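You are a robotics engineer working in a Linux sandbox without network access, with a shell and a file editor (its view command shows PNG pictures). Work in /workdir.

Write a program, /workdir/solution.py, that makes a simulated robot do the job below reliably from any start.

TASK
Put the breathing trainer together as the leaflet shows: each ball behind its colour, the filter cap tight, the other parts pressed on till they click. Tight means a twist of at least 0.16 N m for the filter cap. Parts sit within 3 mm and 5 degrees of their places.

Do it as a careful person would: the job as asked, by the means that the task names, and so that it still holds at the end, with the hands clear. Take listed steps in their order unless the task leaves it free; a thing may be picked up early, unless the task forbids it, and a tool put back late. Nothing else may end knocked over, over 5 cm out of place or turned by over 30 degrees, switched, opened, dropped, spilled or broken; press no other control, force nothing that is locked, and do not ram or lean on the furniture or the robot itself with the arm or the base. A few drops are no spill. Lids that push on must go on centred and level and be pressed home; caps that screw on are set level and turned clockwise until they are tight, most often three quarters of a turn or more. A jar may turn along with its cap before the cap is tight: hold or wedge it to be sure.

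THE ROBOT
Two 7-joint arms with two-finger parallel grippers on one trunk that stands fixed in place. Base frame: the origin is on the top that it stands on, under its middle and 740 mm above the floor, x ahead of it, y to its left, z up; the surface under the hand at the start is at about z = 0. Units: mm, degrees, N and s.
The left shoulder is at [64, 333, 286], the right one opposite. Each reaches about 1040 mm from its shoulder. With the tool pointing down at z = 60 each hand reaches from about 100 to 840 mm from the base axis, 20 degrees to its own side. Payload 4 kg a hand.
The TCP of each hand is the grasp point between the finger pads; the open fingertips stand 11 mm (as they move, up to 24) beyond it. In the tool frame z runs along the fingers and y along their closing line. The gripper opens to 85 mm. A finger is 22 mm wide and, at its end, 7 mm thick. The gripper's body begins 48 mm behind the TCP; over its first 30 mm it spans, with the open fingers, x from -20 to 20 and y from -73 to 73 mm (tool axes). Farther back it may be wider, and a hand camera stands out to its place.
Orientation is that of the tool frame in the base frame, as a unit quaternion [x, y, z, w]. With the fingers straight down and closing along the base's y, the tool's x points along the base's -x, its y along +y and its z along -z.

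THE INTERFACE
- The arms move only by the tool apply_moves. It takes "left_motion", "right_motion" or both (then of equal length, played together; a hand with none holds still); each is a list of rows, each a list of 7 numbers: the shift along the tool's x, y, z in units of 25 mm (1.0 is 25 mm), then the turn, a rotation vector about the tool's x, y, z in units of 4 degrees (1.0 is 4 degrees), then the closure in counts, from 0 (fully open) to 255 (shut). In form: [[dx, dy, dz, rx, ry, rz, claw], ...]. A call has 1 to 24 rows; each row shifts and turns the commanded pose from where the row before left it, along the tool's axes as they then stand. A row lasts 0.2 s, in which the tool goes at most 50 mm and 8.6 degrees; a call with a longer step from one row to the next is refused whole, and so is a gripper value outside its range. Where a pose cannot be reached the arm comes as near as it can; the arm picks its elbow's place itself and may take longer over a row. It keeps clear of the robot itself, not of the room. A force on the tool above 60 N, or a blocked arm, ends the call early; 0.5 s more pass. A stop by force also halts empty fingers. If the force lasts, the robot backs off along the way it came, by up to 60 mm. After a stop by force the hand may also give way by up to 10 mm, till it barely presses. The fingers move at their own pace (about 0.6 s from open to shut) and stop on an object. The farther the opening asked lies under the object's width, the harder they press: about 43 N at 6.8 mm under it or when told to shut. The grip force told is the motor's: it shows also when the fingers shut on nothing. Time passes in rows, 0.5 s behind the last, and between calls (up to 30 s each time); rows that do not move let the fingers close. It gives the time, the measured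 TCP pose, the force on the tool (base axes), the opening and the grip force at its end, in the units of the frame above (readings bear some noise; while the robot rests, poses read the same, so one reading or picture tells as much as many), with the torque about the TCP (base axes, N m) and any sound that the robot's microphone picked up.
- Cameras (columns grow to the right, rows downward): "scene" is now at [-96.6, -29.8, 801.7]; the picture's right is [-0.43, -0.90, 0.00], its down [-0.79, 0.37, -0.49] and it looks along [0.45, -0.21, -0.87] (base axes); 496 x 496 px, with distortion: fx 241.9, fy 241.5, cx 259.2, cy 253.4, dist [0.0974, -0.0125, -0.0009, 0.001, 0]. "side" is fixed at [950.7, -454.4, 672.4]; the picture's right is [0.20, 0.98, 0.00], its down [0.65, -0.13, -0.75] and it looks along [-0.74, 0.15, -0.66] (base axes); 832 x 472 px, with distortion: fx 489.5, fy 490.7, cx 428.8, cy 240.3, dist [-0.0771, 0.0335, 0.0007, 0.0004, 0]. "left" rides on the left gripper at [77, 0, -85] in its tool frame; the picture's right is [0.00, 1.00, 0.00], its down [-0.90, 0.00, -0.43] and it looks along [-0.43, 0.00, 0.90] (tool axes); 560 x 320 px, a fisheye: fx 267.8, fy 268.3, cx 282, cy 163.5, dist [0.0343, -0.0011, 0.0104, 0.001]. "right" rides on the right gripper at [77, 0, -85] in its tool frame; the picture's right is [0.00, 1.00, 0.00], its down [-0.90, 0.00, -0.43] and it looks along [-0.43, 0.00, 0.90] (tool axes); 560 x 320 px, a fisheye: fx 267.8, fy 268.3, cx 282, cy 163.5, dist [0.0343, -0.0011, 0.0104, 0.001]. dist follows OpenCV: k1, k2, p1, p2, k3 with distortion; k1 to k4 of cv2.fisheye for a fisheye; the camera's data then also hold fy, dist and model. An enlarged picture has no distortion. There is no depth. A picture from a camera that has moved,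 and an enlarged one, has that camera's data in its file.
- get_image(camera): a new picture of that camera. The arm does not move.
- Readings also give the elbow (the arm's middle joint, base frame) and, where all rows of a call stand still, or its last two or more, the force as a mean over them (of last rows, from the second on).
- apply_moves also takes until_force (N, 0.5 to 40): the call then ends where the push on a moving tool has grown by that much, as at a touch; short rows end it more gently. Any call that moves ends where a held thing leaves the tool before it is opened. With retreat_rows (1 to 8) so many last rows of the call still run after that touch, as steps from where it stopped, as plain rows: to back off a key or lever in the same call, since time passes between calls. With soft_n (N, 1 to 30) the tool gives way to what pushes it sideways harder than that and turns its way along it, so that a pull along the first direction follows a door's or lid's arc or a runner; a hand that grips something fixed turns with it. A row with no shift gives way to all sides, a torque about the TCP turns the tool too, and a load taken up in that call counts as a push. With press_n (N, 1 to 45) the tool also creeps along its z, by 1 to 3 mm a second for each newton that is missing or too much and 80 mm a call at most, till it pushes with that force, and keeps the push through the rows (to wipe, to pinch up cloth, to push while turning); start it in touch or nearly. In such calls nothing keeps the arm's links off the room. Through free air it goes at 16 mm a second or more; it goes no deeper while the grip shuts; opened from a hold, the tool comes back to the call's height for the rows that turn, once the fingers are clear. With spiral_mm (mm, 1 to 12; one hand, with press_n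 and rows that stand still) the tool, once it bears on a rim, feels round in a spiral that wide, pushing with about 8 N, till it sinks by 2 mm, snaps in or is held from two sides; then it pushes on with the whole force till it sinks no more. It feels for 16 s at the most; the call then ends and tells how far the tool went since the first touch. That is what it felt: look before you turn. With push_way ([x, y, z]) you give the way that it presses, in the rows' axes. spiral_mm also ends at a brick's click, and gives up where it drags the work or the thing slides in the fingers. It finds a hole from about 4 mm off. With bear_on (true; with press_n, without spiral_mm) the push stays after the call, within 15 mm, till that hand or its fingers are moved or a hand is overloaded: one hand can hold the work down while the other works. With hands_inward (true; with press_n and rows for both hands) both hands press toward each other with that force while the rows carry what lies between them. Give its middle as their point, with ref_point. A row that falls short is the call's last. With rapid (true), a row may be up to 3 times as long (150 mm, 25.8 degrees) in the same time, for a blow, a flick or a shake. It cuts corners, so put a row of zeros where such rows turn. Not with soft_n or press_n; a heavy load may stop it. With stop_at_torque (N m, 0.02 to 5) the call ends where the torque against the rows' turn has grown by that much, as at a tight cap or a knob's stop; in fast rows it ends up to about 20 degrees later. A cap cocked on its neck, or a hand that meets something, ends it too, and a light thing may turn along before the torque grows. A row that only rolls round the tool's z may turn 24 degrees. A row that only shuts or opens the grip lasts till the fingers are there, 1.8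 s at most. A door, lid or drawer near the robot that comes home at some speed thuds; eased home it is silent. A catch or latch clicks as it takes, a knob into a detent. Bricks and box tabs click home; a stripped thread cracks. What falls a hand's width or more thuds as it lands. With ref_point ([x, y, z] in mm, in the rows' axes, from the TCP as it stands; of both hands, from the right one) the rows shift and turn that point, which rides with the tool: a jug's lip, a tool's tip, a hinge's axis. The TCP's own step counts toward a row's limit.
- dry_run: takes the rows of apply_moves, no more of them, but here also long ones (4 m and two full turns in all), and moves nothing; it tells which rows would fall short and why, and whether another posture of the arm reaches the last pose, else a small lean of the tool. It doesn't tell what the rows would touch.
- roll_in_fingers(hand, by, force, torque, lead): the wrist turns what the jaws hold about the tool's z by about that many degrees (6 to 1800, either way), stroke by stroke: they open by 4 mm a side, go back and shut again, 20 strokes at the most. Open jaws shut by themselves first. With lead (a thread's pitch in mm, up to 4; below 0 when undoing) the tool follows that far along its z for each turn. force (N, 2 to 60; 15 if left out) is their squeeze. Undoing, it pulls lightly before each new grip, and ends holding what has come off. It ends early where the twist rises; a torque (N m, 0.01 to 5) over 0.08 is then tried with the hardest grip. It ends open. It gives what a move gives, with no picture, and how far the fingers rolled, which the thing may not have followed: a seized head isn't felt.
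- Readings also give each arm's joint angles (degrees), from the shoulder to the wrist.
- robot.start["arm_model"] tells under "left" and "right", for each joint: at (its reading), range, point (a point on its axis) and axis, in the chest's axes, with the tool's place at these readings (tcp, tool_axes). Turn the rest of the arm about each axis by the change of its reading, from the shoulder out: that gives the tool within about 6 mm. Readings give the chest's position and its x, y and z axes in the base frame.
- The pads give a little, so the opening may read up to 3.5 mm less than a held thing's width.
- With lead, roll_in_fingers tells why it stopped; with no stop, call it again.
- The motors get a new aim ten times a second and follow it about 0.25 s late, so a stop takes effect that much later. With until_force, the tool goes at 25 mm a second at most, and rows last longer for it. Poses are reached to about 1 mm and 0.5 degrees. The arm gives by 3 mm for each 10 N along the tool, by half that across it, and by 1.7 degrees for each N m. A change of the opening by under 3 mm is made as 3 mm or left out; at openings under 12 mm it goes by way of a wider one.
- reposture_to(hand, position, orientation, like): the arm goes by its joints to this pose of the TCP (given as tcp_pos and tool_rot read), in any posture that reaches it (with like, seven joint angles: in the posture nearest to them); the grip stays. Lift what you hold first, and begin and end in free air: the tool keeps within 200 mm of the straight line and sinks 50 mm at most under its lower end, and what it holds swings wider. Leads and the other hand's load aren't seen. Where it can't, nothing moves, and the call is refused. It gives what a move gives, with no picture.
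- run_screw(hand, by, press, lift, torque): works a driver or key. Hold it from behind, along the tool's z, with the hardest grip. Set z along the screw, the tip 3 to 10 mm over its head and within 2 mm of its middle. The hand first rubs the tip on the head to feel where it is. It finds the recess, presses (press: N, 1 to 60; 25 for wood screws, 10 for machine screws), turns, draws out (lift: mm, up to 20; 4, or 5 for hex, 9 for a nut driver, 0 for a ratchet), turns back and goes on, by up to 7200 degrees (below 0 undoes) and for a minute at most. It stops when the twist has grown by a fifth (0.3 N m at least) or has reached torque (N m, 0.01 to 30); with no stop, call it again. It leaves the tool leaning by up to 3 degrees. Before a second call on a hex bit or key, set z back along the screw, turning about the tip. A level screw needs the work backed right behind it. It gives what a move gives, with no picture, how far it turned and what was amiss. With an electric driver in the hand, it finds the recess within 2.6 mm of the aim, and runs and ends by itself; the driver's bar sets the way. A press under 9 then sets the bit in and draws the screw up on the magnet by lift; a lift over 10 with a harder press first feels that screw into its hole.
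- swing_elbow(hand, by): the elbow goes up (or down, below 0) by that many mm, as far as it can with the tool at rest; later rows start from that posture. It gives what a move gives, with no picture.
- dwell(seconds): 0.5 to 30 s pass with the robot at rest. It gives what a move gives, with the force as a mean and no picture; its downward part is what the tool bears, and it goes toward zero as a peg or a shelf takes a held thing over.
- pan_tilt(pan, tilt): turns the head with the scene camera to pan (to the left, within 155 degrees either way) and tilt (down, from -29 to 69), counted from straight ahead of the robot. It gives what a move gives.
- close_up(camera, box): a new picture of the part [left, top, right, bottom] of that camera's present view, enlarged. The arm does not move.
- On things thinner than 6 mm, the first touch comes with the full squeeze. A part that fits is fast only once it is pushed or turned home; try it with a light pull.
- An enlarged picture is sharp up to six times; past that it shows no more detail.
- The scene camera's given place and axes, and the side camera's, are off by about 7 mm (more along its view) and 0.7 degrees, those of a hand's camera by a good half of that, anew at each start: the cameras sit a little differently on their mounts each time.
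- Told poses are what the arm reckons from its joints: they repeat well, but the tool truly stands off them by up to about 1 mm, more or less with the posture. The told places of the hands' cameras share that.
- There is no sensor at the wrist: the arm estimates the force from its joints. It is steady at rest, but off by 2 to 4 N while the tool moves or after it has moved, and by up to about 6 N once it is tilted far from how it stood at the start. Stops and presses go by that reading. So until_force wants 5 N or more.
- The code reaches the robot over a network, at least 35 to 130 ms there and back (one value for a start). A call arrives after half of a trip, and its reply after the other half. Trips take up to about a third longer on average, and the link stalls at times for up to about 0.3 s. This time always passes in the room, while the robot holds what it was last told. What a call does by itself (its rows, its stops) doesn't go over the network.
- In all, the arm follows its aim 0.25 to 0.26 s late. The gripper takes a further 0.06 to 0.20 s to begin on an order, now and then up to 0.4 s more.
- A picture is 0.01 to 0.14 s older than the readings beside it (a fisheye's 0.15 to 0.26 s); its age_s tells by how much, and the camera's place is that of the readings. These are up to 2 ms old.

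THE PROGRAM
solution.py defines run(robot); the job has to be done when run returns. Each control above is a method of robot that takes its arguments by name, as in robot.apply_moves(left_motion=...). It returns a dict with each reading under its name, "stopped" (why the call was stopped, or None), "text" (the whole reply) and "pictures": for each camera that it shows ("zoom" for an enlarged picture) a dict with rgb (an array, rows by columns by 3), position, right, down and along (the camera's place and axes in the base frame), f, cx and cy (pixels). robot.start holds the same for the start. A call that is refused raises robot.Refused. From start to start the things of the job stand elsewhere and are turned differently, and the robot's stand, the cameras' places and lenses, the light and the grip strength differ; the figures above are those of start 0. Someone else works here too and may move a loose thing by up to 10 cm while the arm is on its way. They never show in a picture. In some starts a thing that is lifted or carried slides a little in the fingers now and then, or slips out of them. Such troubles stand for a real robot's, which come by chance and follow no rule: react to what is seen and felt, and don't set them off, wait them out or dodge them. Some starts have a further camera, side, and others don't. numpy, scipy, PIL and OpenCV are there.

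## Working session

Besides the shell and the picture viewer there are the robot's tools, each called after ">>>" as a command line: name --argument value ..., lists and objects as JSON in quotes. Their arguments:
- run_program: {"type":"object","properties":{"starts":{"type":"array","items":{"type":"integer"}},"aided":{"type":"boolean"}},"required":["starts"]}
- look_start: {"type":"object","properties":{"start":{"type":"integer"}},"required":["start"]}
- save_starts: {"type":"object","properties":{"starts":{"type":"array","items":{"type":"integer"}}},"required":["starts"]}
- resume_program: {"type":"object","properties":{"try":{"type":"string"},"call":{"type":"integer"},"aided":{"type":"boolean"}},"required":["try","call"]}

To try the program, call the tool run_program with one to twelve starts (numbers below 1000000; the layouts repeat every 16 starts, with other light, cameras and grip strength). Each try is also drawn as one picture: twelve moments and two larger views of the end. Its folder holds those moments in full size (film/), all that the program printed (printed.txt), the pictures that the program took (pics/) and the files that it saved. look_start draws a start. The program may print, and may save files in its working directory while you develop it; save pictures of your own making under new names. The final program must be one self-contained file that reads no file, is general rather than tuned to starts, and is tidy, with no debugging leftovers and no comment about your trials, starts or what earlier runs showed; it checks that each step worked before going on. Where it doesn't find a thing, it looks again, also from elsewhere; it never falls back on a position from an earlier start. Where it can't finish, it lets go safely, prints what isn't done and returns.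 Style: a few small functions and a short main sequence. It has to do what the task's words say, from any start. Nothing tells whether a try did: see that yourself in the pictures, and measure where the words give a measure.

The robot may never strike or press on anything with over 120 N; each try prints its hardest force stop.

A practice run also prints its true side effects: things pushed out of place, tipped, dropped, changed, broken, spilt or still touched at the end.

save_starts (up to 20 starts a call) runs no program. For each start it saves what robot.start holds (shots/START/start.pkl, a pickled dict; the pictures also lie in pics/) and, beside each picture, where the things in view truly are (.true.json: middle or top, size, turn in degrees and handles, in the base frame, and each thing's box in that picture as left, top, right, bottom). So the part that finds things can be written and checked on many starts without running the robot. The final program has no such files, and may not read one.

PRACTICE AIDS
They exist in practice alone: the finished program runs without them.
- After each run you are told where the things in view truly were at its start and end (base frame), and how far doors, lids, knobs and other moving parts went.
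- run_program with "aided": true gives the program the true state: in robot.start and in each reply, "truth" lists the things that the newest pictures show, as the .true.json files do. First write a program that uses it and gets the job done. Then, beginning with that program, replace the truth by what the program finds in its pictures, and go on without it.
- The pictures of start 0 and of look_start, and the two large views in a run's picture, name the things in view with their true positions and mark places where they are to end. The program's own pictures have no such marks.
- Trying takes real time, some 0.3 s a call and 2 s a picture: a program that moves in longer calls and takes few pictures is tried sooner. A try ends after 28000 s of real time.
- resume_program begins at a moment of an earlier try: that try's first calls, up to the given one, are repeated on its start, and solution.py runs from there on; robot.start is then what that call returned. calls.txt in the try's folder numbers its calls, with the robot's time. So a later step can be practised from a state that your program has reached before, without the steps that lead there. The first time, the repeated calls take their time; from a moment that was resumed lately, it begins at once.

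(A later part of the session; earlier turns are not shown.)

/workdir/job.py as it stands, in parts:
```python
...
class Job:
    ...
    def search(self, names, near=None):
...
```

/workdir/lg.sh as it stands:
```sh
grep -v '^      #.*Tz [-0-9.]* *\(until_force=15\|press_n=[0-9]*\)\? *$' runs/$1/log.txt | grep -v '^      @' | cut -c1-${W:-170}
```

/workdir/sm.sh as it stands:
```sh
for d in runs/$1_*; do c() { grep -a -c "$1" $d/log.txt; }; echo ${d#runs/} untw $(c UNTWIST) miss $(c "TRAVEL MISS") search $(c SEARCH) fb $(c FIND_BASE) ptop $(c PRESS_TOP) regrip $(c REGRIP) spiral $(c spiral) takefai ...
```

>>> run_program --starts '[128,119,125,132,117,120,124,122]' --aided true

```text
start 128: the program ran to its end; ended at 781 s after 417 calls; force stops 0; side effects: none; picture: runs/042_start128/film.png
truly, at the start (base frame, mm): trainer base middle [254.0, -342.0, 17.0], turned -25.0 degrees; red ball middle [111.0, -237.0, 22.0], turned 55.0 degrees; yellow ball middle [30.0, -180.0, 22.0], turned 55.0 degrees; green ball middle [70.0, -208.0, 22.0], turned 55.0 degrees; air filter middle [329.0, -470.0, 12.0], turned 31.0 degrees; clear tube middle [317.0, -157.0, 53.0], turned -48.0 degrees; clear tube middle [126.0, -142.0, 53.0], turned -16.0 degrees; clear tube middle [13.0, -101.0, 53.0], turned -80.0 degrees; air pipe middle [472.0, -464.0, 53.0], turned -66.0 degrees; top bridge middle [555.0, -392.0, 11.0], turned -32.0 degrees; filter cap middle [413.0, -536.0, 22.0], turned 61.0 degrees; ribbed connector middle [580.0, -536.0, 25.0], turned -67.0 degrees; mouthpiece middle [381.0, -413.0, 17.0], turned -43.0 degrees; dust cap middle [419.0, -652.0, 8.0], turned -79.0 degrees; leaflet middle [561.0, -161.0, 133.0], turned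 -47.0 degrees
truly, at the end (base frame, mm): trainer base middle [249.0, -347.0, 17.0], turned -21.0 degrees; red ball middle [203.0, -302.0, 43.0], turned -62.0 degrees; yellow ball middle [243.0, -317.0, 43.0], turned -99.0 degrees; green ball middle [283.0, -331.0, 43.0], turned 5.0 degrees; air filter middle [294.0, -392.0, 35.0], turned 51.0 degrees; clear tube middle [204.0, -302.0, 73.0], turned -54.0 degrees; clear tube middle [243.0, -317.0, 73.0], turned -92.0 degrees; clear tube middle [282.0, -332.0, 73.0], turned 20.0 degrees; air pipe middle [316.0, -344.0, 73.0], turned -62.0 degrees; top bridge middle [258.0, -322.0, 128.0], turned -21.0 degrees; filter cap middle [294.0, -392.0, 42.0], turned 121.0 degrees; ribbed connector middle [294.0, -392.0, 77.0], turned 19.0 degrees; mouthpiece middle [294.0, -392.0, 109.0], turned 16.0 degrees; dust cap middle [294.0, -392.0, 123.0], turned -9.0 degrees; ball rest middle [70.0, -208.0, 6.0], turned -36.0 degrees; leaflet middle [561.0, -161.0, 133.0], turned -47.0 degrees
tilts []
clicks 8

start 119: the program ran to its end; ended at 723 s after 412 calls; force stops 0; side effects: none; picture: runs/042_start119/film.png
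truly, at the start (base frame, mm): trainer base middle [252.0, -298.0, 17.0], turned -23.0 degrees; red ball middle [119.0, -209.0, 22.0], turned 41.0 degrees; yellow ball middle [54.0, -133.0, 22.0], turned 41.0 degrees; green ball middle [87.0, -171.0, 22.0], turned 41.0 degrees; air filter middle [273.0, -469.0, 12.0], turned 61.0 degrees; clear tube middle [228.0, -110.0, 53.0], turned -54.0 degrees; clear tube middle [140.0, -114.0, 53.0], turned -15.0 degrees; clear tube middle [144.0, 20.0, 53.0], turned -8.0 degrees; air pipe middle [449.0, -387.0, 53.0], turned -45.0 degrees; top bridge middle [543.0, -495.0, 11.0], turned -27.0 degrees; filter cap middle [379.0, -383.0, 22.0], turned 35.0 degrees; ribbed connector middle [417.0, -440.0, 25.0], turned -68.0 degrees; mouthpiece middle [303.0, -554.0, 17.0], turned -20.0 degrees; dust cap middle [234.0, -545.0, 8.0], turned -41.0 degrees; leaflet middle [432.0, -123.0, 133.0], turned -45.0 degrees
truly, at the end (base frame, mm): trainer base middle [250.0, -305.0, 17.0], turned -20.0 degrees; red ball middle [203.0, -260.0, 43.0], turned -1.0 degrees; yellow ball middle [244.0, -275.0, 43.0], turned 31.0 degrees; green ball middle [282.0, -289.0, 43.0], turned -2.0 degrees; air filter middle [295.0, -350.0, 35.0], turned 91.0 degrees; clear tube middle [204.0, -260.0, 73.0], turned -28.0 degrees; clear tube middle [244.0, -275.0, 73.0], turned -115.0 degrees; clear tube middle [283.0, -289.0, 73.0], turned -57.0 degrees; air pipe middle [317.0, -301.0, 73.0], turned -125.0 degrees; top bridge middle [259.0, -280.0, 128.0], turned -19.0 degrees; filter cap middle [295.0, -350.0, 42.0], turned 163.0 degrees; ribbed connector middle [295.0, -350.0, 77.0], turned 22.0 degrees; mouthpiece middle [295.0, -350.0,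 109.0], turned 49.0 degrees; dust cap middle [296.0, -350.0, 123.0], turned 40.0 degrees; leaflet middle [432.0, -123.0, 133.0], turned -45.0 degrees; ball rest middle [88.0, -172.0, 6.0], turned -49.0 degrees
tilts []
clicks 8

start 125: the program ran to its end; ended at 893 s after 484 calls; force stops 0; side effects: none; picture: runs/042_start125/film.png
truly, at the start (base frame, mm): trainer base middle [230.0, -288.0, 17.0], turned -61.0 degrees; red ball middle [119.0, -167.0, 22.0], turned 50.0 degrees; yellow ball middle [43.0, -103.0, 22.0], turned 50.0 degrees; green ball middle [81.0, -135.0, 22.0], turned 50.0 degrees; air filter middle [343.0, -450.0, 12.0], turned 23.0 degrees; clear tube middle [263.0, -144.0, 53.0], turned -36.0 degrees; clear tube middle [193.0, -86.0, 53.0], turned -37.0 degrees; clear tube middle [223.0, -37.0, 53.0], turned -20.0 degrees; air pipe middle [397.0, -319.0, 53.0], turned -58.0 degrees; top bridge middle [547.0, -507.0, 11.0], turned -19.0 degrees; filter cap middle [391.0, -394.0, 22.0], turned 65.0 degrees; ribbed connector middle [458.0, -531.0, 25.0], turned -51.0 degrees; mouthpiece middle [313.0, -550.0, 17.0], turned -27.0 degrees; dust cap middle [419.0, -465.0, 8.0], turned -25.0 degrees; leaflet middle [499.0, -153.0, 133.0], turned -51.0 degrees
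truly, at the end (base frame, mm): trainer base middle [230.0, -291.0, 17.0], turned -59.0 degrees; red ball middle [221.0, -228.0, 43.0], turned 110.0 degrees; green ball middle [265.0, -299.0, 43.0], turned 5.0 degrees; air filter middle [236.0, -354.0, 35.0], turned 105.0 degrees; clear tube middle [222.0, -227.0, 73.0], turned -37.0 degrees; clear tube middle [244.0, -264.0, 73.0], turned -135.0 degrees; clear tube middle [265.0, -300.0, 73.0], turned -119.0 degrees; air pipe middle [284.0, -331.0, 73.0], turned -117.0 degrees; top bridge middle [252.0, -277.0, 128.0], turned -59.0 degrees; filter cap middle [236.0, -354.0, 42.0], turned 96.0 degrees; ribbed connector middle [236.0, -354.0, 77.0], turned 30.0 degrees; mouthpiece middle [236.0, -354.0, 109.0], turned 33.0 degrees; dust cap middle [236.0, -354.0, 122.0], turned -4.0 degrees; ball rest middle [81.0, -136.0, 6.0], turned -39.0 degrees; leaflet middle [499.0, -153.0, 133.0], turned -51.0 degrees
tilts []
clicks 8

start 132: the program ran to its end; ended at 204 s after 90 calls; force stops 0; side effects: none; picture: runs/042_start132/film.png
truly, at the start (base frame, mm): trainer base middle [230.0, 303.0, 17.0], turned -158.0 degrees; red ball middle [349.0, 496.0, 22.0], turned -65.0 degrees; yellow ball middle [439.0, 538.0, 22.0], turned -65.0 degrees; green ball middle [394.0, 517.0, 22.0], turned -65.0 degrees; air filter middle [125.0, 165.0, 12.0], turned -52.0 degrees; clear tube middle [362.0, 372.0, 53.0], turned -139.0 degrees; clear tube middle [312.0, 428.0, 53.0], turned -125.0 degrees; clear tube middle [550.0, 545.0, 53.0], turned -131.0 degrees; air pipe middle [169.0, 118.0, 53.0], turned -149.0 degrees; top bridge middle [234.0, 81.0, 11.0], turned -125.0 degrees; filter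 cap middle [46.0, 178.0, 22.0], turned -59.0 degrees; ribbed connector middle [95.0, 128.0, 25.0], turned -105.0 degrees; mouthpiece middle [92.0, 245.0, 17.0], turned -108.0 degrees; dust cap middle [-41.0, 221.0, 8.0], turned -171.0 degrees; leaflet middle [472.0, 63.0, 133.0], turned -128.0 degrees; ball rest middle [394.0, 517.0, 6.0], turned -155.0 degrees
truly, at the end (base frame, mm): trainer base middle [230.0, 303.0, 17.0], turned -158.0 degrees; red ball middle [349.0, 496.0, 22.0], turned -65.0 degrees; yellow ball middle [439.0, 538.0, 22.0], turned -65.0 degrees; green ball middle [394.0, 517.0, 22.0], turned -65.0 degrees; air filter middle [113.0, 274.0, 11.0], turned 84.0 degrees; clear tube middle [362.0, 372.0, 53.0], turned -139.0 degrees; clear tube middle [312.0, 428.0, 53.0], turned -125.0 degrees; clear tube middle [550.0, 545.0, 53.0], turned -131.0 degrees; air pipe middle [169.0, 118.0, 53.0], turned -149.0 degrees; top bridge middle [234.0, 81.0, 11.0], turned -125.0 degrees; filter cap middle [46.0, 178.0, 22.0], turned -59.0 degrees; ribbed connector middle [95.0, 128.0, 25.0], turned -105.0 degrees; mouthpiece middle [90.0, 244.0, 17.0], turned -108.0 degrees; dust cap middle [-41.0, 221.0, 8.0], turned -171.0 degrees; ball rest middle [394.0, 517.0, 6.0], turned -155.0 degrees; leaflet middle [472.0, 63.0, 133.0], turned -128.0 degrees
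Stopped: the filter lies where I cannot take it. Not done: filter, filter cap, tube, tube, tube, red ball, yellow ball, green ball, pipe, bridge, connector, mouthpiece, dust cap
tilts [('air filter', 90)]
clicks 0

start 117: the program ran to its end; ended at 687 s after 394 calls; force stops 0; side effects: none; picture: runs/042_start117/film.png
truly, at the start (base frame, mm): trainer base middle [268.0, -362.0, 17.0], turned -36.0 degrees; red ball middle [178.0, -211.0, 22.0], turned 51.0 degrees; yellow ball middle [100.0, -148.0, 22.0], turned 51.0 degrees; green ball middle [139.0, -179.0, 22.0], turned 51.0 degrees; air filter middle [362.0, -462.0, 12.0], turned 63.0 degrees; clear tube middle [275.0, -181.0, 53.0], turned -65.0 degrees; clear tube middle [215.0, -83.0, 53.0], turned -56.0 degrees; clear tube middle [62.0, -77.0, 53.0], turned -16.0 degrees; air pipe middle [462.0, -459.0, 53.0], turned -68.0 degrees; top bridge middle [617.0, -426.0, 11.0], turned -32.0 degrees; filter cap middle [449.0, -530.0, 22.0], turned 32.0 degrees; ribbed connector middle [307.0, -584.0, 25.0], turned -23.0 degrees; mouthpiece middle [342.0, -534.0, 17.0], turned -45.0 degrees; dust cap middle [393.0, -638.0, 8.0], turned -70.0 degrees; leaflet middle [441.0, -68.0, 133.0], turned -35.0 degrees; ball rest middle [139.0, -179.0, 6.0], turned -39.0 degrees
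truly, at the end (base frame, mm): trainer base middle [268.0, -367.0, 17.0], turned -34.0 degrees; red ball middle [234.0, -313.0, 43.0], turned 8.0 degrees; yellow ball middle [268.0, -336.0, 43.0], turned -13.0 degrees; green ball middle [303.0, -360.0, 43.0], turned -47.0 degrees; air filter middle [301.0, -422.0, 36.0], turned 88.0 degrees; clear tube middle [234.0, -313.0, 73.0], turned -92.0 degrees; clear tube middle [269.0, -336.0, 73.0], turned -140.0 degrees; clear tube middle [304.0, -360.0, 73.0], turned -134.0 degrees; air pipe middle [334.0, -380.0, 73.0], turned -142.0 degrees; top bridge middle [282.0, -345.0, 128.0], turned -34.0 degrees; filter cap middle [301.0, -421.0, 42.0], turned 67.0 degrees; ribbed connector middle [301.0, -421.0, 77.0], turned -17.0 degrees; mouthpiece middle [301.0, -422.0, 109.0], turned 110.0 degrees; dust cap middle [301.0, -422.0, 123.0], turned -14.0 degrees; ball rest middle [139.0, -179.0, 6.0], turned -39.0 degrees; leaflet middle [441.0, -68.0, 133.0], turned -35.0 degrees
tilts []
clicks 8

start 120: the program ran to its end; ended at 783 s after 426 calls; force stops 0; side effects: none; picture: runs/042_start120/film.png
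truly, at the start (base frame, mm): trainer base middle [287.0, -320.0, 17.0], turned -10.0 degrees; red ball middle [40.0, -212.0, 22.0], turned 36.0 degrees; yellow ball middle [-19.0, -131.0, 22.0], turned 36.0 degrees; green ball middle [10.0, -172.0, 22.0], turned 36.0 degrees; air filter middle [377.0, -416.0, 12.0], turned 70.0 degrees; clear tube middle [111.0, -158.0, 53.0], turned -70.0 degrees; clear tube middle [229.0, -135.0, 53.0], turned -70.0 degrees; clear tube middle [71.0, -52.0, 53.0], turned -57.0 degrees; air pipe middle [385.0, -233.0, 53.0], turned -62.0 degrees; top bridge middle [527.0, -458.0, 11.0], turned -71.0 degrees; filter cap middle [400.0, -490.0, 22.0], turned 60.0 degrees; ribbed connector middle [434.0, -571.0, 25.0], turned -26.0 degrees; mouthpiece middle [239.0, -498.0, 17.0], turned -33.0 degrees; dust cap middle [357.0, -567.0, 8.0], turned -61.0 degrees; leaflet middle [539.0, -158.0, 133.0], turned -54.0 degrees
truly, at the end (base frame, mm): trainer base middle [286.0, -326.0, 17.0], turned -9.0 degrees; red ball middle [233.0, -291.0, 43.0], turned -42.0 degrees; yellow ball middle [275.0, -298.0, 43.0], turned -104.0 degrees; green ball middle [316.0, -303.0, 43.0], turned -143.0 degrees; air filter middle [340.0, -362.0, 35.0], turned 100.0 degrees; clear tube middle [275.0, -298.0, 73.0], turned -149.0 degrees; clear tube middle [233.0, -291.0, 73.0], turned -111.0 degrees; clear tube middle [316.0, -304.0, 73.0], turned 3.0 degrees; air pipe middle [352.0, -310.0, 73.0], turned -81.0 degrees; top bridge middle [290.0, -300.0, 128.0], turned -9.0 degrees; filter cap middle [340.0, -361.0, 42.0], turned 82.0 degrees; ribbed connector middle [340.0, -362.0, 77.0], turned 55.0 degrees; mouthpiece middle [340.0, -362.0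, 109.0], turned -82.0 degrees; dust cap middle [340.0, -362.0, 123.0], turned -70.0 degrees; leaflet middle [539.0, -158.0, 133.0], turned -54.0 degrees; ball rest middle [10.0, -172.0, 6.0], turned -54.0 degrees
tilts [('mouthpiece', 1), ('dust cap', 1)]
clicks 8

start 124: the program ran to its end; ended at 696 s after 378 calls; force stops 0; side effects: none; picture: runs/042_start124/film.png
truly, at the start (base frame, mm): trainer base middle [270.0, -310.0, 17.0], turned -27.0 degrees; red ball middle [84.0, -167.0, 22.0], turned 48.0 degrees; yellow ball middle [10.0, -100.0, 22.0], turned 48.0 degrees; green ball middle [47.0, -134.0, 22.0], turned 48.0 degrees; air filter middle [369.0, -406.0, 12.0], turned 27.0 degrees; clear tube middle [179.0, -160.0, 53.0], turned -29.0 degrees; clear tube middle [140.0, -90.0, 53.0], turned -42.0 degrees; clear tube middle [95.0, -5.0, 53.0], turned -43.0 degrees; air pipe middle [416.0, -390.0, 53.0], turned -37.0 degrees; top bridge middle [500.0, -461.0, 11.0], turned -23.0 degrees; filter cap middle [417.0, -522.0, 22.0], turned 34.0 degrees; ribbed connector middle [418.0, -602.0, 25.0], turned -42.0 degrees; mouthpiece middle [266.0, -480.0, 17.0], turned -27.0 degrees; dust cap middle [286.0, -577.0, 8.0], turned -76.0 degrees; leaflet middle [524.0, -199.0, 133.0], turned -40.0 degrees
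truly, at the end (base frame, mm): trainer base middle [264.0, -318.0, 17.0], turned -24.0 degrees; red ball middle [222.0, -271.0, 43.0], turned 3.0 degrees; yellow ball middle [258.0, -287.0, 43.0], turned 144.0 degrees; green ball middle [297.0, -304.0, 43.0], turned 2.0 degrees; air filter middle [306.0, -366.0, 36.0], turned 24.0 degrees; clear tube middle [221.0, -271.0, 73.0], turned -78.0 degrees; clear tube middle [260.0, -288.0, 73.0], turned -155.0 degrees; clear tube middle [298.0, -305.0, 73.0], turned -67.0 degrees; air pipe middle [331.0, -319.0, 73.0], turned -11.0 degrees; top bridge middle [274.0, -294.0, 128.0], turned -24.0 degrees; filter cap middle [306.0, -366.0, 42.0], turned 81.0 degrees; ribbed connector middle [306.0, -366.0, 77.0], turned 34.0 degrees; mouthpiece middle [306.0, -366.0, 110.0], turned 79.0 degrees; dust cap middle [306.0, -367.0, 123.0], turned 1.0 degrees; leaflet middle [524.0, -199.0, 133.0], turned -40.0 degrees; ball rest middle [47.0, -134.0, 6.0], turned -42.0 degrees
tilts []
clicks 8

start 122: the program ran to its end; ended at 759 s after 463 calls; force stops 0; side effects: none; picture: runs/042_start122/film.png
truly, at the start (base frame, mm): trainer base middle [250.0, -280.0, 17.0], turned -71.0 degrees; red ball middle [56.0, -211.0, 22.0], turned 37.0 degrees; yellow ball middle [-4.0, -131.0, 22.0], turned 37.0 degrees; green ball middle [26.0, -171.0, 22.0], turned 37.0 degrees; air filter middle [294.0, -486.0, 12.0], turned 24.0 degrees; clear tube middle [194.0, -101.0, 53.0], turned -29.0 degrees; clear tube middle [147.0, -164.0, 53.0], turned -62.0 degrees; clear tube middle [120.0, 11.0, 53.0], turned -74.0 degrees; air pipe middle [384.0, -357.0, 53.0], turned -69.0 degrees; top bridge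 middle [587.0, -443.0, 11.0], turned -5.0 degrees; filter cap middle [440.0, -460.0, 22.0], turned 57.0 degrees; ribbed connector middle [454.0, -382.0, 25.0], turned -39.0 degrees; mouthpiece middle [226.0, -532.0, 17.0], turned -45.0 degrees; dust cap middle [330.0, -640.0, 8.0], turned -44.0 degrees; leaflet middle [393.0, -83.0, 133.0], turned -44.0 degrees
truly, at the end (base frame, mm): trainer base middle [247.0, -286.0, 17.0], turned -66.0 degrees; red ball middle [248.0, -221.0, 43.0], turned 22.0 degrees; yellow ball middle [266.0, -260.0, 43.0], turned -140.0 degrees; green ball middle [282.0, -299.0, 43.0], turned -29.0 degrees; air filter middle [246.0, -349.0, 35.0], turned 58.0 degrees; clear tube middle [265.0, -261.0, 73.0], turned -135.0 degrees; clear tube middle [248.0, -222.0, 73.0], turned -91.0 degrees; clear tube middle [282.0, -299.0, 73.0], turned -130.0 degrees; air pipe middle [296.0, -332.0, 73.0], turned -119.0 degrees; top bridge middle [271.0, -276.0, 128.0], turned -66.0 degrees; filter cap middle [246.0, -350.0, 42.0], turned 92.0 degrees; ribbed connector middle [246.0, -350.0, 77.0], turned -5.0 degrees; mouthpiece middle [246.0, -350.0, 109.0], turned 21.0 degrees; dust cap middle [246.0, -350.0, 123.0], turned 1.0 degrees; leaflet middle [393.0, -83.0, 133.0], turned -44.0 degrees; ball rest middle [28.0, -171.0, 6.0], turned -54.0 degrees
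tilts []
clicks 8
```

```bash
cd /workdir; sh sm.sh 042; python - <<'E'
import glob,re,numpy as np
out=[]
for f in sorted(glob.glob('runs/042*/log.txt')):
    L=open(f).read().split('\n'); tag=''; at=''
    for i,l in enumerate(L):
        if l.startswith('=='): tag=l[3:].split(' #')[0]
        if l.strip().startswith('@'): at=l
        if 'PRESS_TOP' in l:
            m=re.search(r'\[.*? ([\d.]+) ?\] w ([\d.]+) ([\d.]+) F \[(.*?)\]',L[i-1])
            F=np.array(m[4].split(),float)
            out.append(f"{f[14:17]}:{tag[:2]} {re.search(r'L-?[0-9]+',at)[0]} z{m[1]} w{m[2]} lat{np.hypot(*F[:2]):.0f} {re.search(r'press_n=([0-9]+)',L[i-1])[1] if 'press_n' in L[i-1] else '?'}{'' if 'snap' in L[i-1] else ' NOSNAP'}")
print('; '.join(out))
E
sh lg.sh 042_start132 | sed -n '/== filter/,$p' | cut -c1-150
```

```text
042_start117 untw 1 miss 0 search 1 fb 0 ptop 3 regrip 0 spiral 0 takefail 0 ballin 3 thud 1 left 0
042_start119 untw 1 miss 0 search 2 fb 0 ptop 3 regrip 0 spiral 0 takefail 1 ballin 3 thud 1 left 0
042_start120 untw 2 miss 0 search 1 fb 0 ptop 3 regrip 0 spiral 0 takefail 0 ballin 3 thud 2 left 0
042_start122 untw 2 miss 2 search 1 fb 0 ptop 4 regrip 0 spiral 0 takefail 0 ballin 3 thud 2 left 0
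042_start124 untw 2 miss 0 search 1 fb 0 ptop 2 regrip 0 spiral 0 takefail 0 ballin 3 thud 1 left 0
042_start125 untw 10 miss 9 search 2 fb 0 ptop 3 regrip 0 spiral 0 takefail 1 ballin 3 thud 1 left 0
042_start128 untw 2 miss 0 search 1 fb 0 ptop 3 regrip 0 spiral 0 takefail 0 ballin 3 thud 2 left 0
042_start132 untw 0 miss 1 search 2 fb 0 ptop 0 regrip 0 spiral 0 takefail 0 ballin 0 thud 1 left 1
117:tu L12 z79.9 w44.4 lat2 17; 117:tu L6 z77.7 w45.6 lat4 25; 117:tu L0 z76.8 w45.2 lat2 21; 119:tu L15 z80.7 w44.4 lat2 21; 119:tu L9 z78.3 w43.9 lat4 33; 119:tu L3 z77. w44.4 lat3 21; 120:tu L12 z78.7 w44.8 lat6 37; 120:tu L6 z77.7 w44.5 lat4 29; 120:tu L0 z76.8 w44.0 lat3 29; 122:tu L6 z77.7 w44.6 lat3 33; 122:tu L6 z77.8 w44.6 lat3 25; 122:tu L3 z77.2 w44.6 lat2 21; 122:pi L0 z148.8 w0.0 lat4 37; 124:tu L6 z77.6 w45.2 lat2 29; 124:tu L3 z77.3 w44.8 lat3 21; 125:tu L9 z78.6 w44.4 lat1 25; 125:tu L12 z79.7 w44.4 lat6 25; 125:tu L6 z78. w45.2 lat2 21; 128:tu L18 z82.4 w44.5 lat1 17; 128:tu L12 z79.8 w44.5 lat4 21; 128:tu L3 z76.9 w44.5 lat2 29
== filter #68 cpu 53
  plan filter H-140 L25 -> H-8 L25 cost 5.8
    #72 conf filter 0.89 q0.78 [125.7 165.6   0. ] 0.0 err[ 0.7  0.6 -0.1] tilt0
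    #75 conf filter 0.88 q0.71 [126.5 165.3   0. ] 0.0 err[ 1.5  0.3 -0.1] tilt0
      #79 t190.3 [171.9 306.4 141.8] w 12.4 0.1 F [ 0.1 -0.1  0.4] Tz 0.07 heard: thud, thud stopped in row 3 (left hand): the held thing left the too
  TRAVEL MISS [171.9 306.4 141.8] [172.  306.3 103.6] H-8 L25 J[ -3  14 -15 138   2  54  -5]
  aim None
    #85 cand filter 0.83 [112.3 274.6   0. ] 0 err[-0.7  0.6  0.9] tilt90
    #85 cand filter LYING 0.87 [123.2 273.6  11. ] -96 err[-1.6  0.8  0. ] tilt90
  SEARCH ['filter']
END clicks 0 cpu 58.390140225
```

```bash
cd /workdir && ls && cat build.sh && wc -l geom.py see.py arm.py job.py dev.py && cat dev.py
```

```text
arm.py
bak17
bak20
bak29
bak31
bak35
build.sh
core.py
data.py
dev.py
exp1.py
exp2.py
exp3.py
exp4.py
final032.py
geom.py
job.py
kin.py
lg.sh
lib0.py
mont.py
motion.py
mz.py
ov.py
pics
pk.py
replay.py
runs
see.py
shots
sm.sh
solution.py
st.py
start0
t62.py
(cat geom.py; sed 1d see.py; cat arm.py job.py) > core.py
if [ "$1" = final ]; then cp core.py solution.py; else cat core.py dev.py > solution.py; fi
python -c "import solution" && wc -l core.py
  150 geom.py
  207 see.py
  180 arm.py
  534 job.py
   99 dev.py
 1170 total


# ---- development logging
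import re as _re, time as _time, json as _json, traceback as _tb, pickle as _pk
np.set_printoptions(precision=1, suppress=True, linewidth=200)
_L = {}
def _log(*a):
    print(*a, file=_L['f'], flush=True)
_NAME = {'trainer base': 'base', 'top bridge': 'bridge', 'air filter': 'filter', 'clear tube': 'tube', 'air pipe': 'pipe', 'ribbed connector': 'connector'}
def _err(t):
    T = [u for u in _L.get('truth') or [] if _NAME.get(u['name'], u['name']) == t.name]
    if not T: return ''
    c = t.middle(); u = min(T, key=lambda u: norm(c - u['centre']))
    return f"err{c - u['centre']} tilt{u['tilt']}"
class _Robot:
    def __init__(s, r): s.r, s.start, s.Refused, s.n = r, r.start, r.Refused, 0
    def __getattr__(s, k):
        def call(**a):
            r = getattr(s.r, k)(**a); s.n += 1
            if k == 'close_up':
                _L['truth'] = r.get('truth'); j = _L['job']; h = j.hand
                _L['meta'].append(dict(tag=_L.get('tag'), truth=r.get('truth'), p=h and h.p.tolist(), R=h and h.R.tolist(), w=h and h.width, mount=j.mount.tolist(), n=s.n))
                _json.dump(_L['meta'], open('meta.json', 'w'))
            if k == 'apply_moves':
                side = 'left' if 'left_motion' in a else 'right'
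                extra = [l[:150] for l in r['text'].split('\n') if l and not _re.match(r'(t:|left_|right_|chest|head|(left|right) joints allow)', l)]
                how = {k: v for k, v in a.items() if k not in (side + '_motion', 'push_way')}
                if how or extra:
                    _log(f"      #{s.n} t{r['t']}", np.array(r[side + '_tcp_pos']), 'w', r[side + '_width'], r[side + '_grasp_force'], 'F', np.array(r[side + '_ft_force']), 'Tz', r[side + '_ft_torque'][2], *[f'{k}={v}' for k, v in how.items()], *extra)
            return r
        return call
def _wrap(owner, name, show):
    old = owner[name] if isinstance(owner, dict) else getattr(owner, name)
    def new(*a, **k):
        out = old(*a, **k); m = show(out, *a)
        if m: _log(m)
        return out
    owner.__setitem__(name, new) if isinstance(owner, dict) else setattr(owner, name, new)
def _lean(R): return f'H{wrap(bearing(R[:, 1]) + 90):.0f} L{np.degrees(np.arcsin(-R[:, 2] @ flat(bearing(R[:, 1]) + 90))):.0f}'
def _cand(o, v, n, *a):
    s, t = max(o + [(0, None)], key=lambda f: f[0])
    return s > .3 and f"    #{_L['r'].n} cand {n}{' LYING' * t.lying} {s:.2f} {t.p} {t.yaw():.0f} {_err(t)}"
_wrap(globals(), 'candidates', _cand)
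_wrap(Job, 'take', lambda o, j, part, R: (part.lying or not o) and f'  take {part.name} lying {part.lying} at {part.middle()} {_lean(R)} {o}')
_wrap(Job, 'put_down', lambda o, j, p, R: f'  put {p} {_lean(R)}')
_wrap(globals(), 'calibrate', lambda o, *a: f'  mount {o[0].round(2).tolist()} misfit {o[1]:.1f}')
_wrap(globals(), 'showing', lambda o, v, t, *a: f"    #{_L['r'].n} conf {t.name} {o:.2f} q{_L['q']:.2f} {t.p} {t.yaw():.1f} {_err(t)}")
_align = align
def align(view, things, *a):
    t = things[0]; p = t.p; q = _align(view, things, *a); h = _L['job'].hand; _L['q'] = q
    if h and h.load and t.name != 'base' and len(a[1]) == 4:
        fw = np.cross(h.R[:, 1], UP); d = t.p - p
        _log(f'    inhand{a[2]} {t.name} q{q:.2f} fwd {d @ fw:.1f} side {d @ h.R[:, 1]:.1f} z {d[2]:.1f} pitch {np.degrees(t.R[:, 2] @ fw):.1f} {_err(t)}')
    return q
_wrap(Job, 'plan', lambda o, j, part, seat, k: f'  plan {part.name} {_lean(o[0])} -> {_lean(o[1])} cost {j.hand.cost(grasp_point(part.p, o[0], part.name), o[0], GRIPS[part.name].width + 14, j.things(but=part)):.1f}')
_wrap(Job, 'stroke', lambda o, *a: f'  stroke {_lean(o[0])} span {8 * len(o) - 8}')
_wrap(Job, 'aim', lambda o, *a: f'  aim {o and o[0]}')
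_wrap(Job, 'ball_inside', lambda o, *a: f'  ball inside {o}')
_wrap(Hand, 'untwist', lambda o, *a: '  UNTWIST')
_wrap(Job, 'find_base', lambda o, *a: '  FIND_BASE')
_wrap(Job, 'search', lambda o, j, n, *a: f'  SEARCH {n if len(n) < 3 else 13}')
_wrap(Job, 'regrip', lambda o, j, *a: '  REGRIP')
_wrap(Job, 'press_top', lambda o, *a: '  PRESS_TOP')
_wrap(Hand, 'travel', lambda o, h, p, R, *a: f'  TRAVEL MISS {h.p} {p} {_lean(R)} J{np.round(h.joints).astype(int)}' if norm(h.p - p) > 5 else f'      @ {h.p.round()} {_lean(R)} J{np.round(h.joints).astype(int)}')
_fit = Job.fit
def _f(j, name, seat):
    _L['tag'] = name; _log(f"== {name} #{_L['r'].n} cpu {_time.process_time():.0f}"); _fit(j, name, seat)
Job.fit = _f
_DROP = {}
_pick = Job.pick
def _p(j, name, seat):
    out = _pick(j, name, seat); h = j.hand
    if _DROP.get(name):
        _DROP[name] -= 1; w = GRIPS[name].width
        h.move(h.p + UP * 110); h.move(h.p, h.R @ turn([0, 25, 0])); h.grip(w + 20); h.grip(w - 8); h.move(h.p + UP * 60); _log('  DEV DROP')
    return out
Job.pick = _p
if _DROP:
    def _f2(j, name, seat):
        try: _f(j, name, seat)
        except Stuck as e: _log('  STUCK', e); j.finish()
    Job.fit = _f2
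_FORCE_TOP = ('tube',)
_press = Job.press
def _pr(j, home, most, clicks):
    if not (j.hand.load and _L['tag'] in _FORCE_TOP): _press(j, home, most, clicks)
Job.press = _pr
_init = Job.__init__
def _i(j, r): _init(j, r); _L['job'] = j
Job.__init__ = _i
_run = run
def run(robot):
    _L.update(f=open('log.txt', 'w'), meta=[], r=_Robot(robot), tag='start')
    try: _run(_L['r'])
    except Exception: _log(_tb.format_exc()); print(_tb.format_exc()[-600:])
    with suppress(Exception):
        j = _L['job']; _L['tag'] = 'end'; j.view_of(j.base.p + UP * 60, 330, 260, 0, -5, 190)
        print('tilts', [(t['name'], t['tilt']) for t in _L['truth'] if t['tilt'] and 'ball' not in t['name'] and t['name'] != 'leaflet'])
    _log('END clicks', _L['job'].hand.clicks, 'cpu', _time.process_time()); print('clicks', _L['job'].hand.clicks)
```

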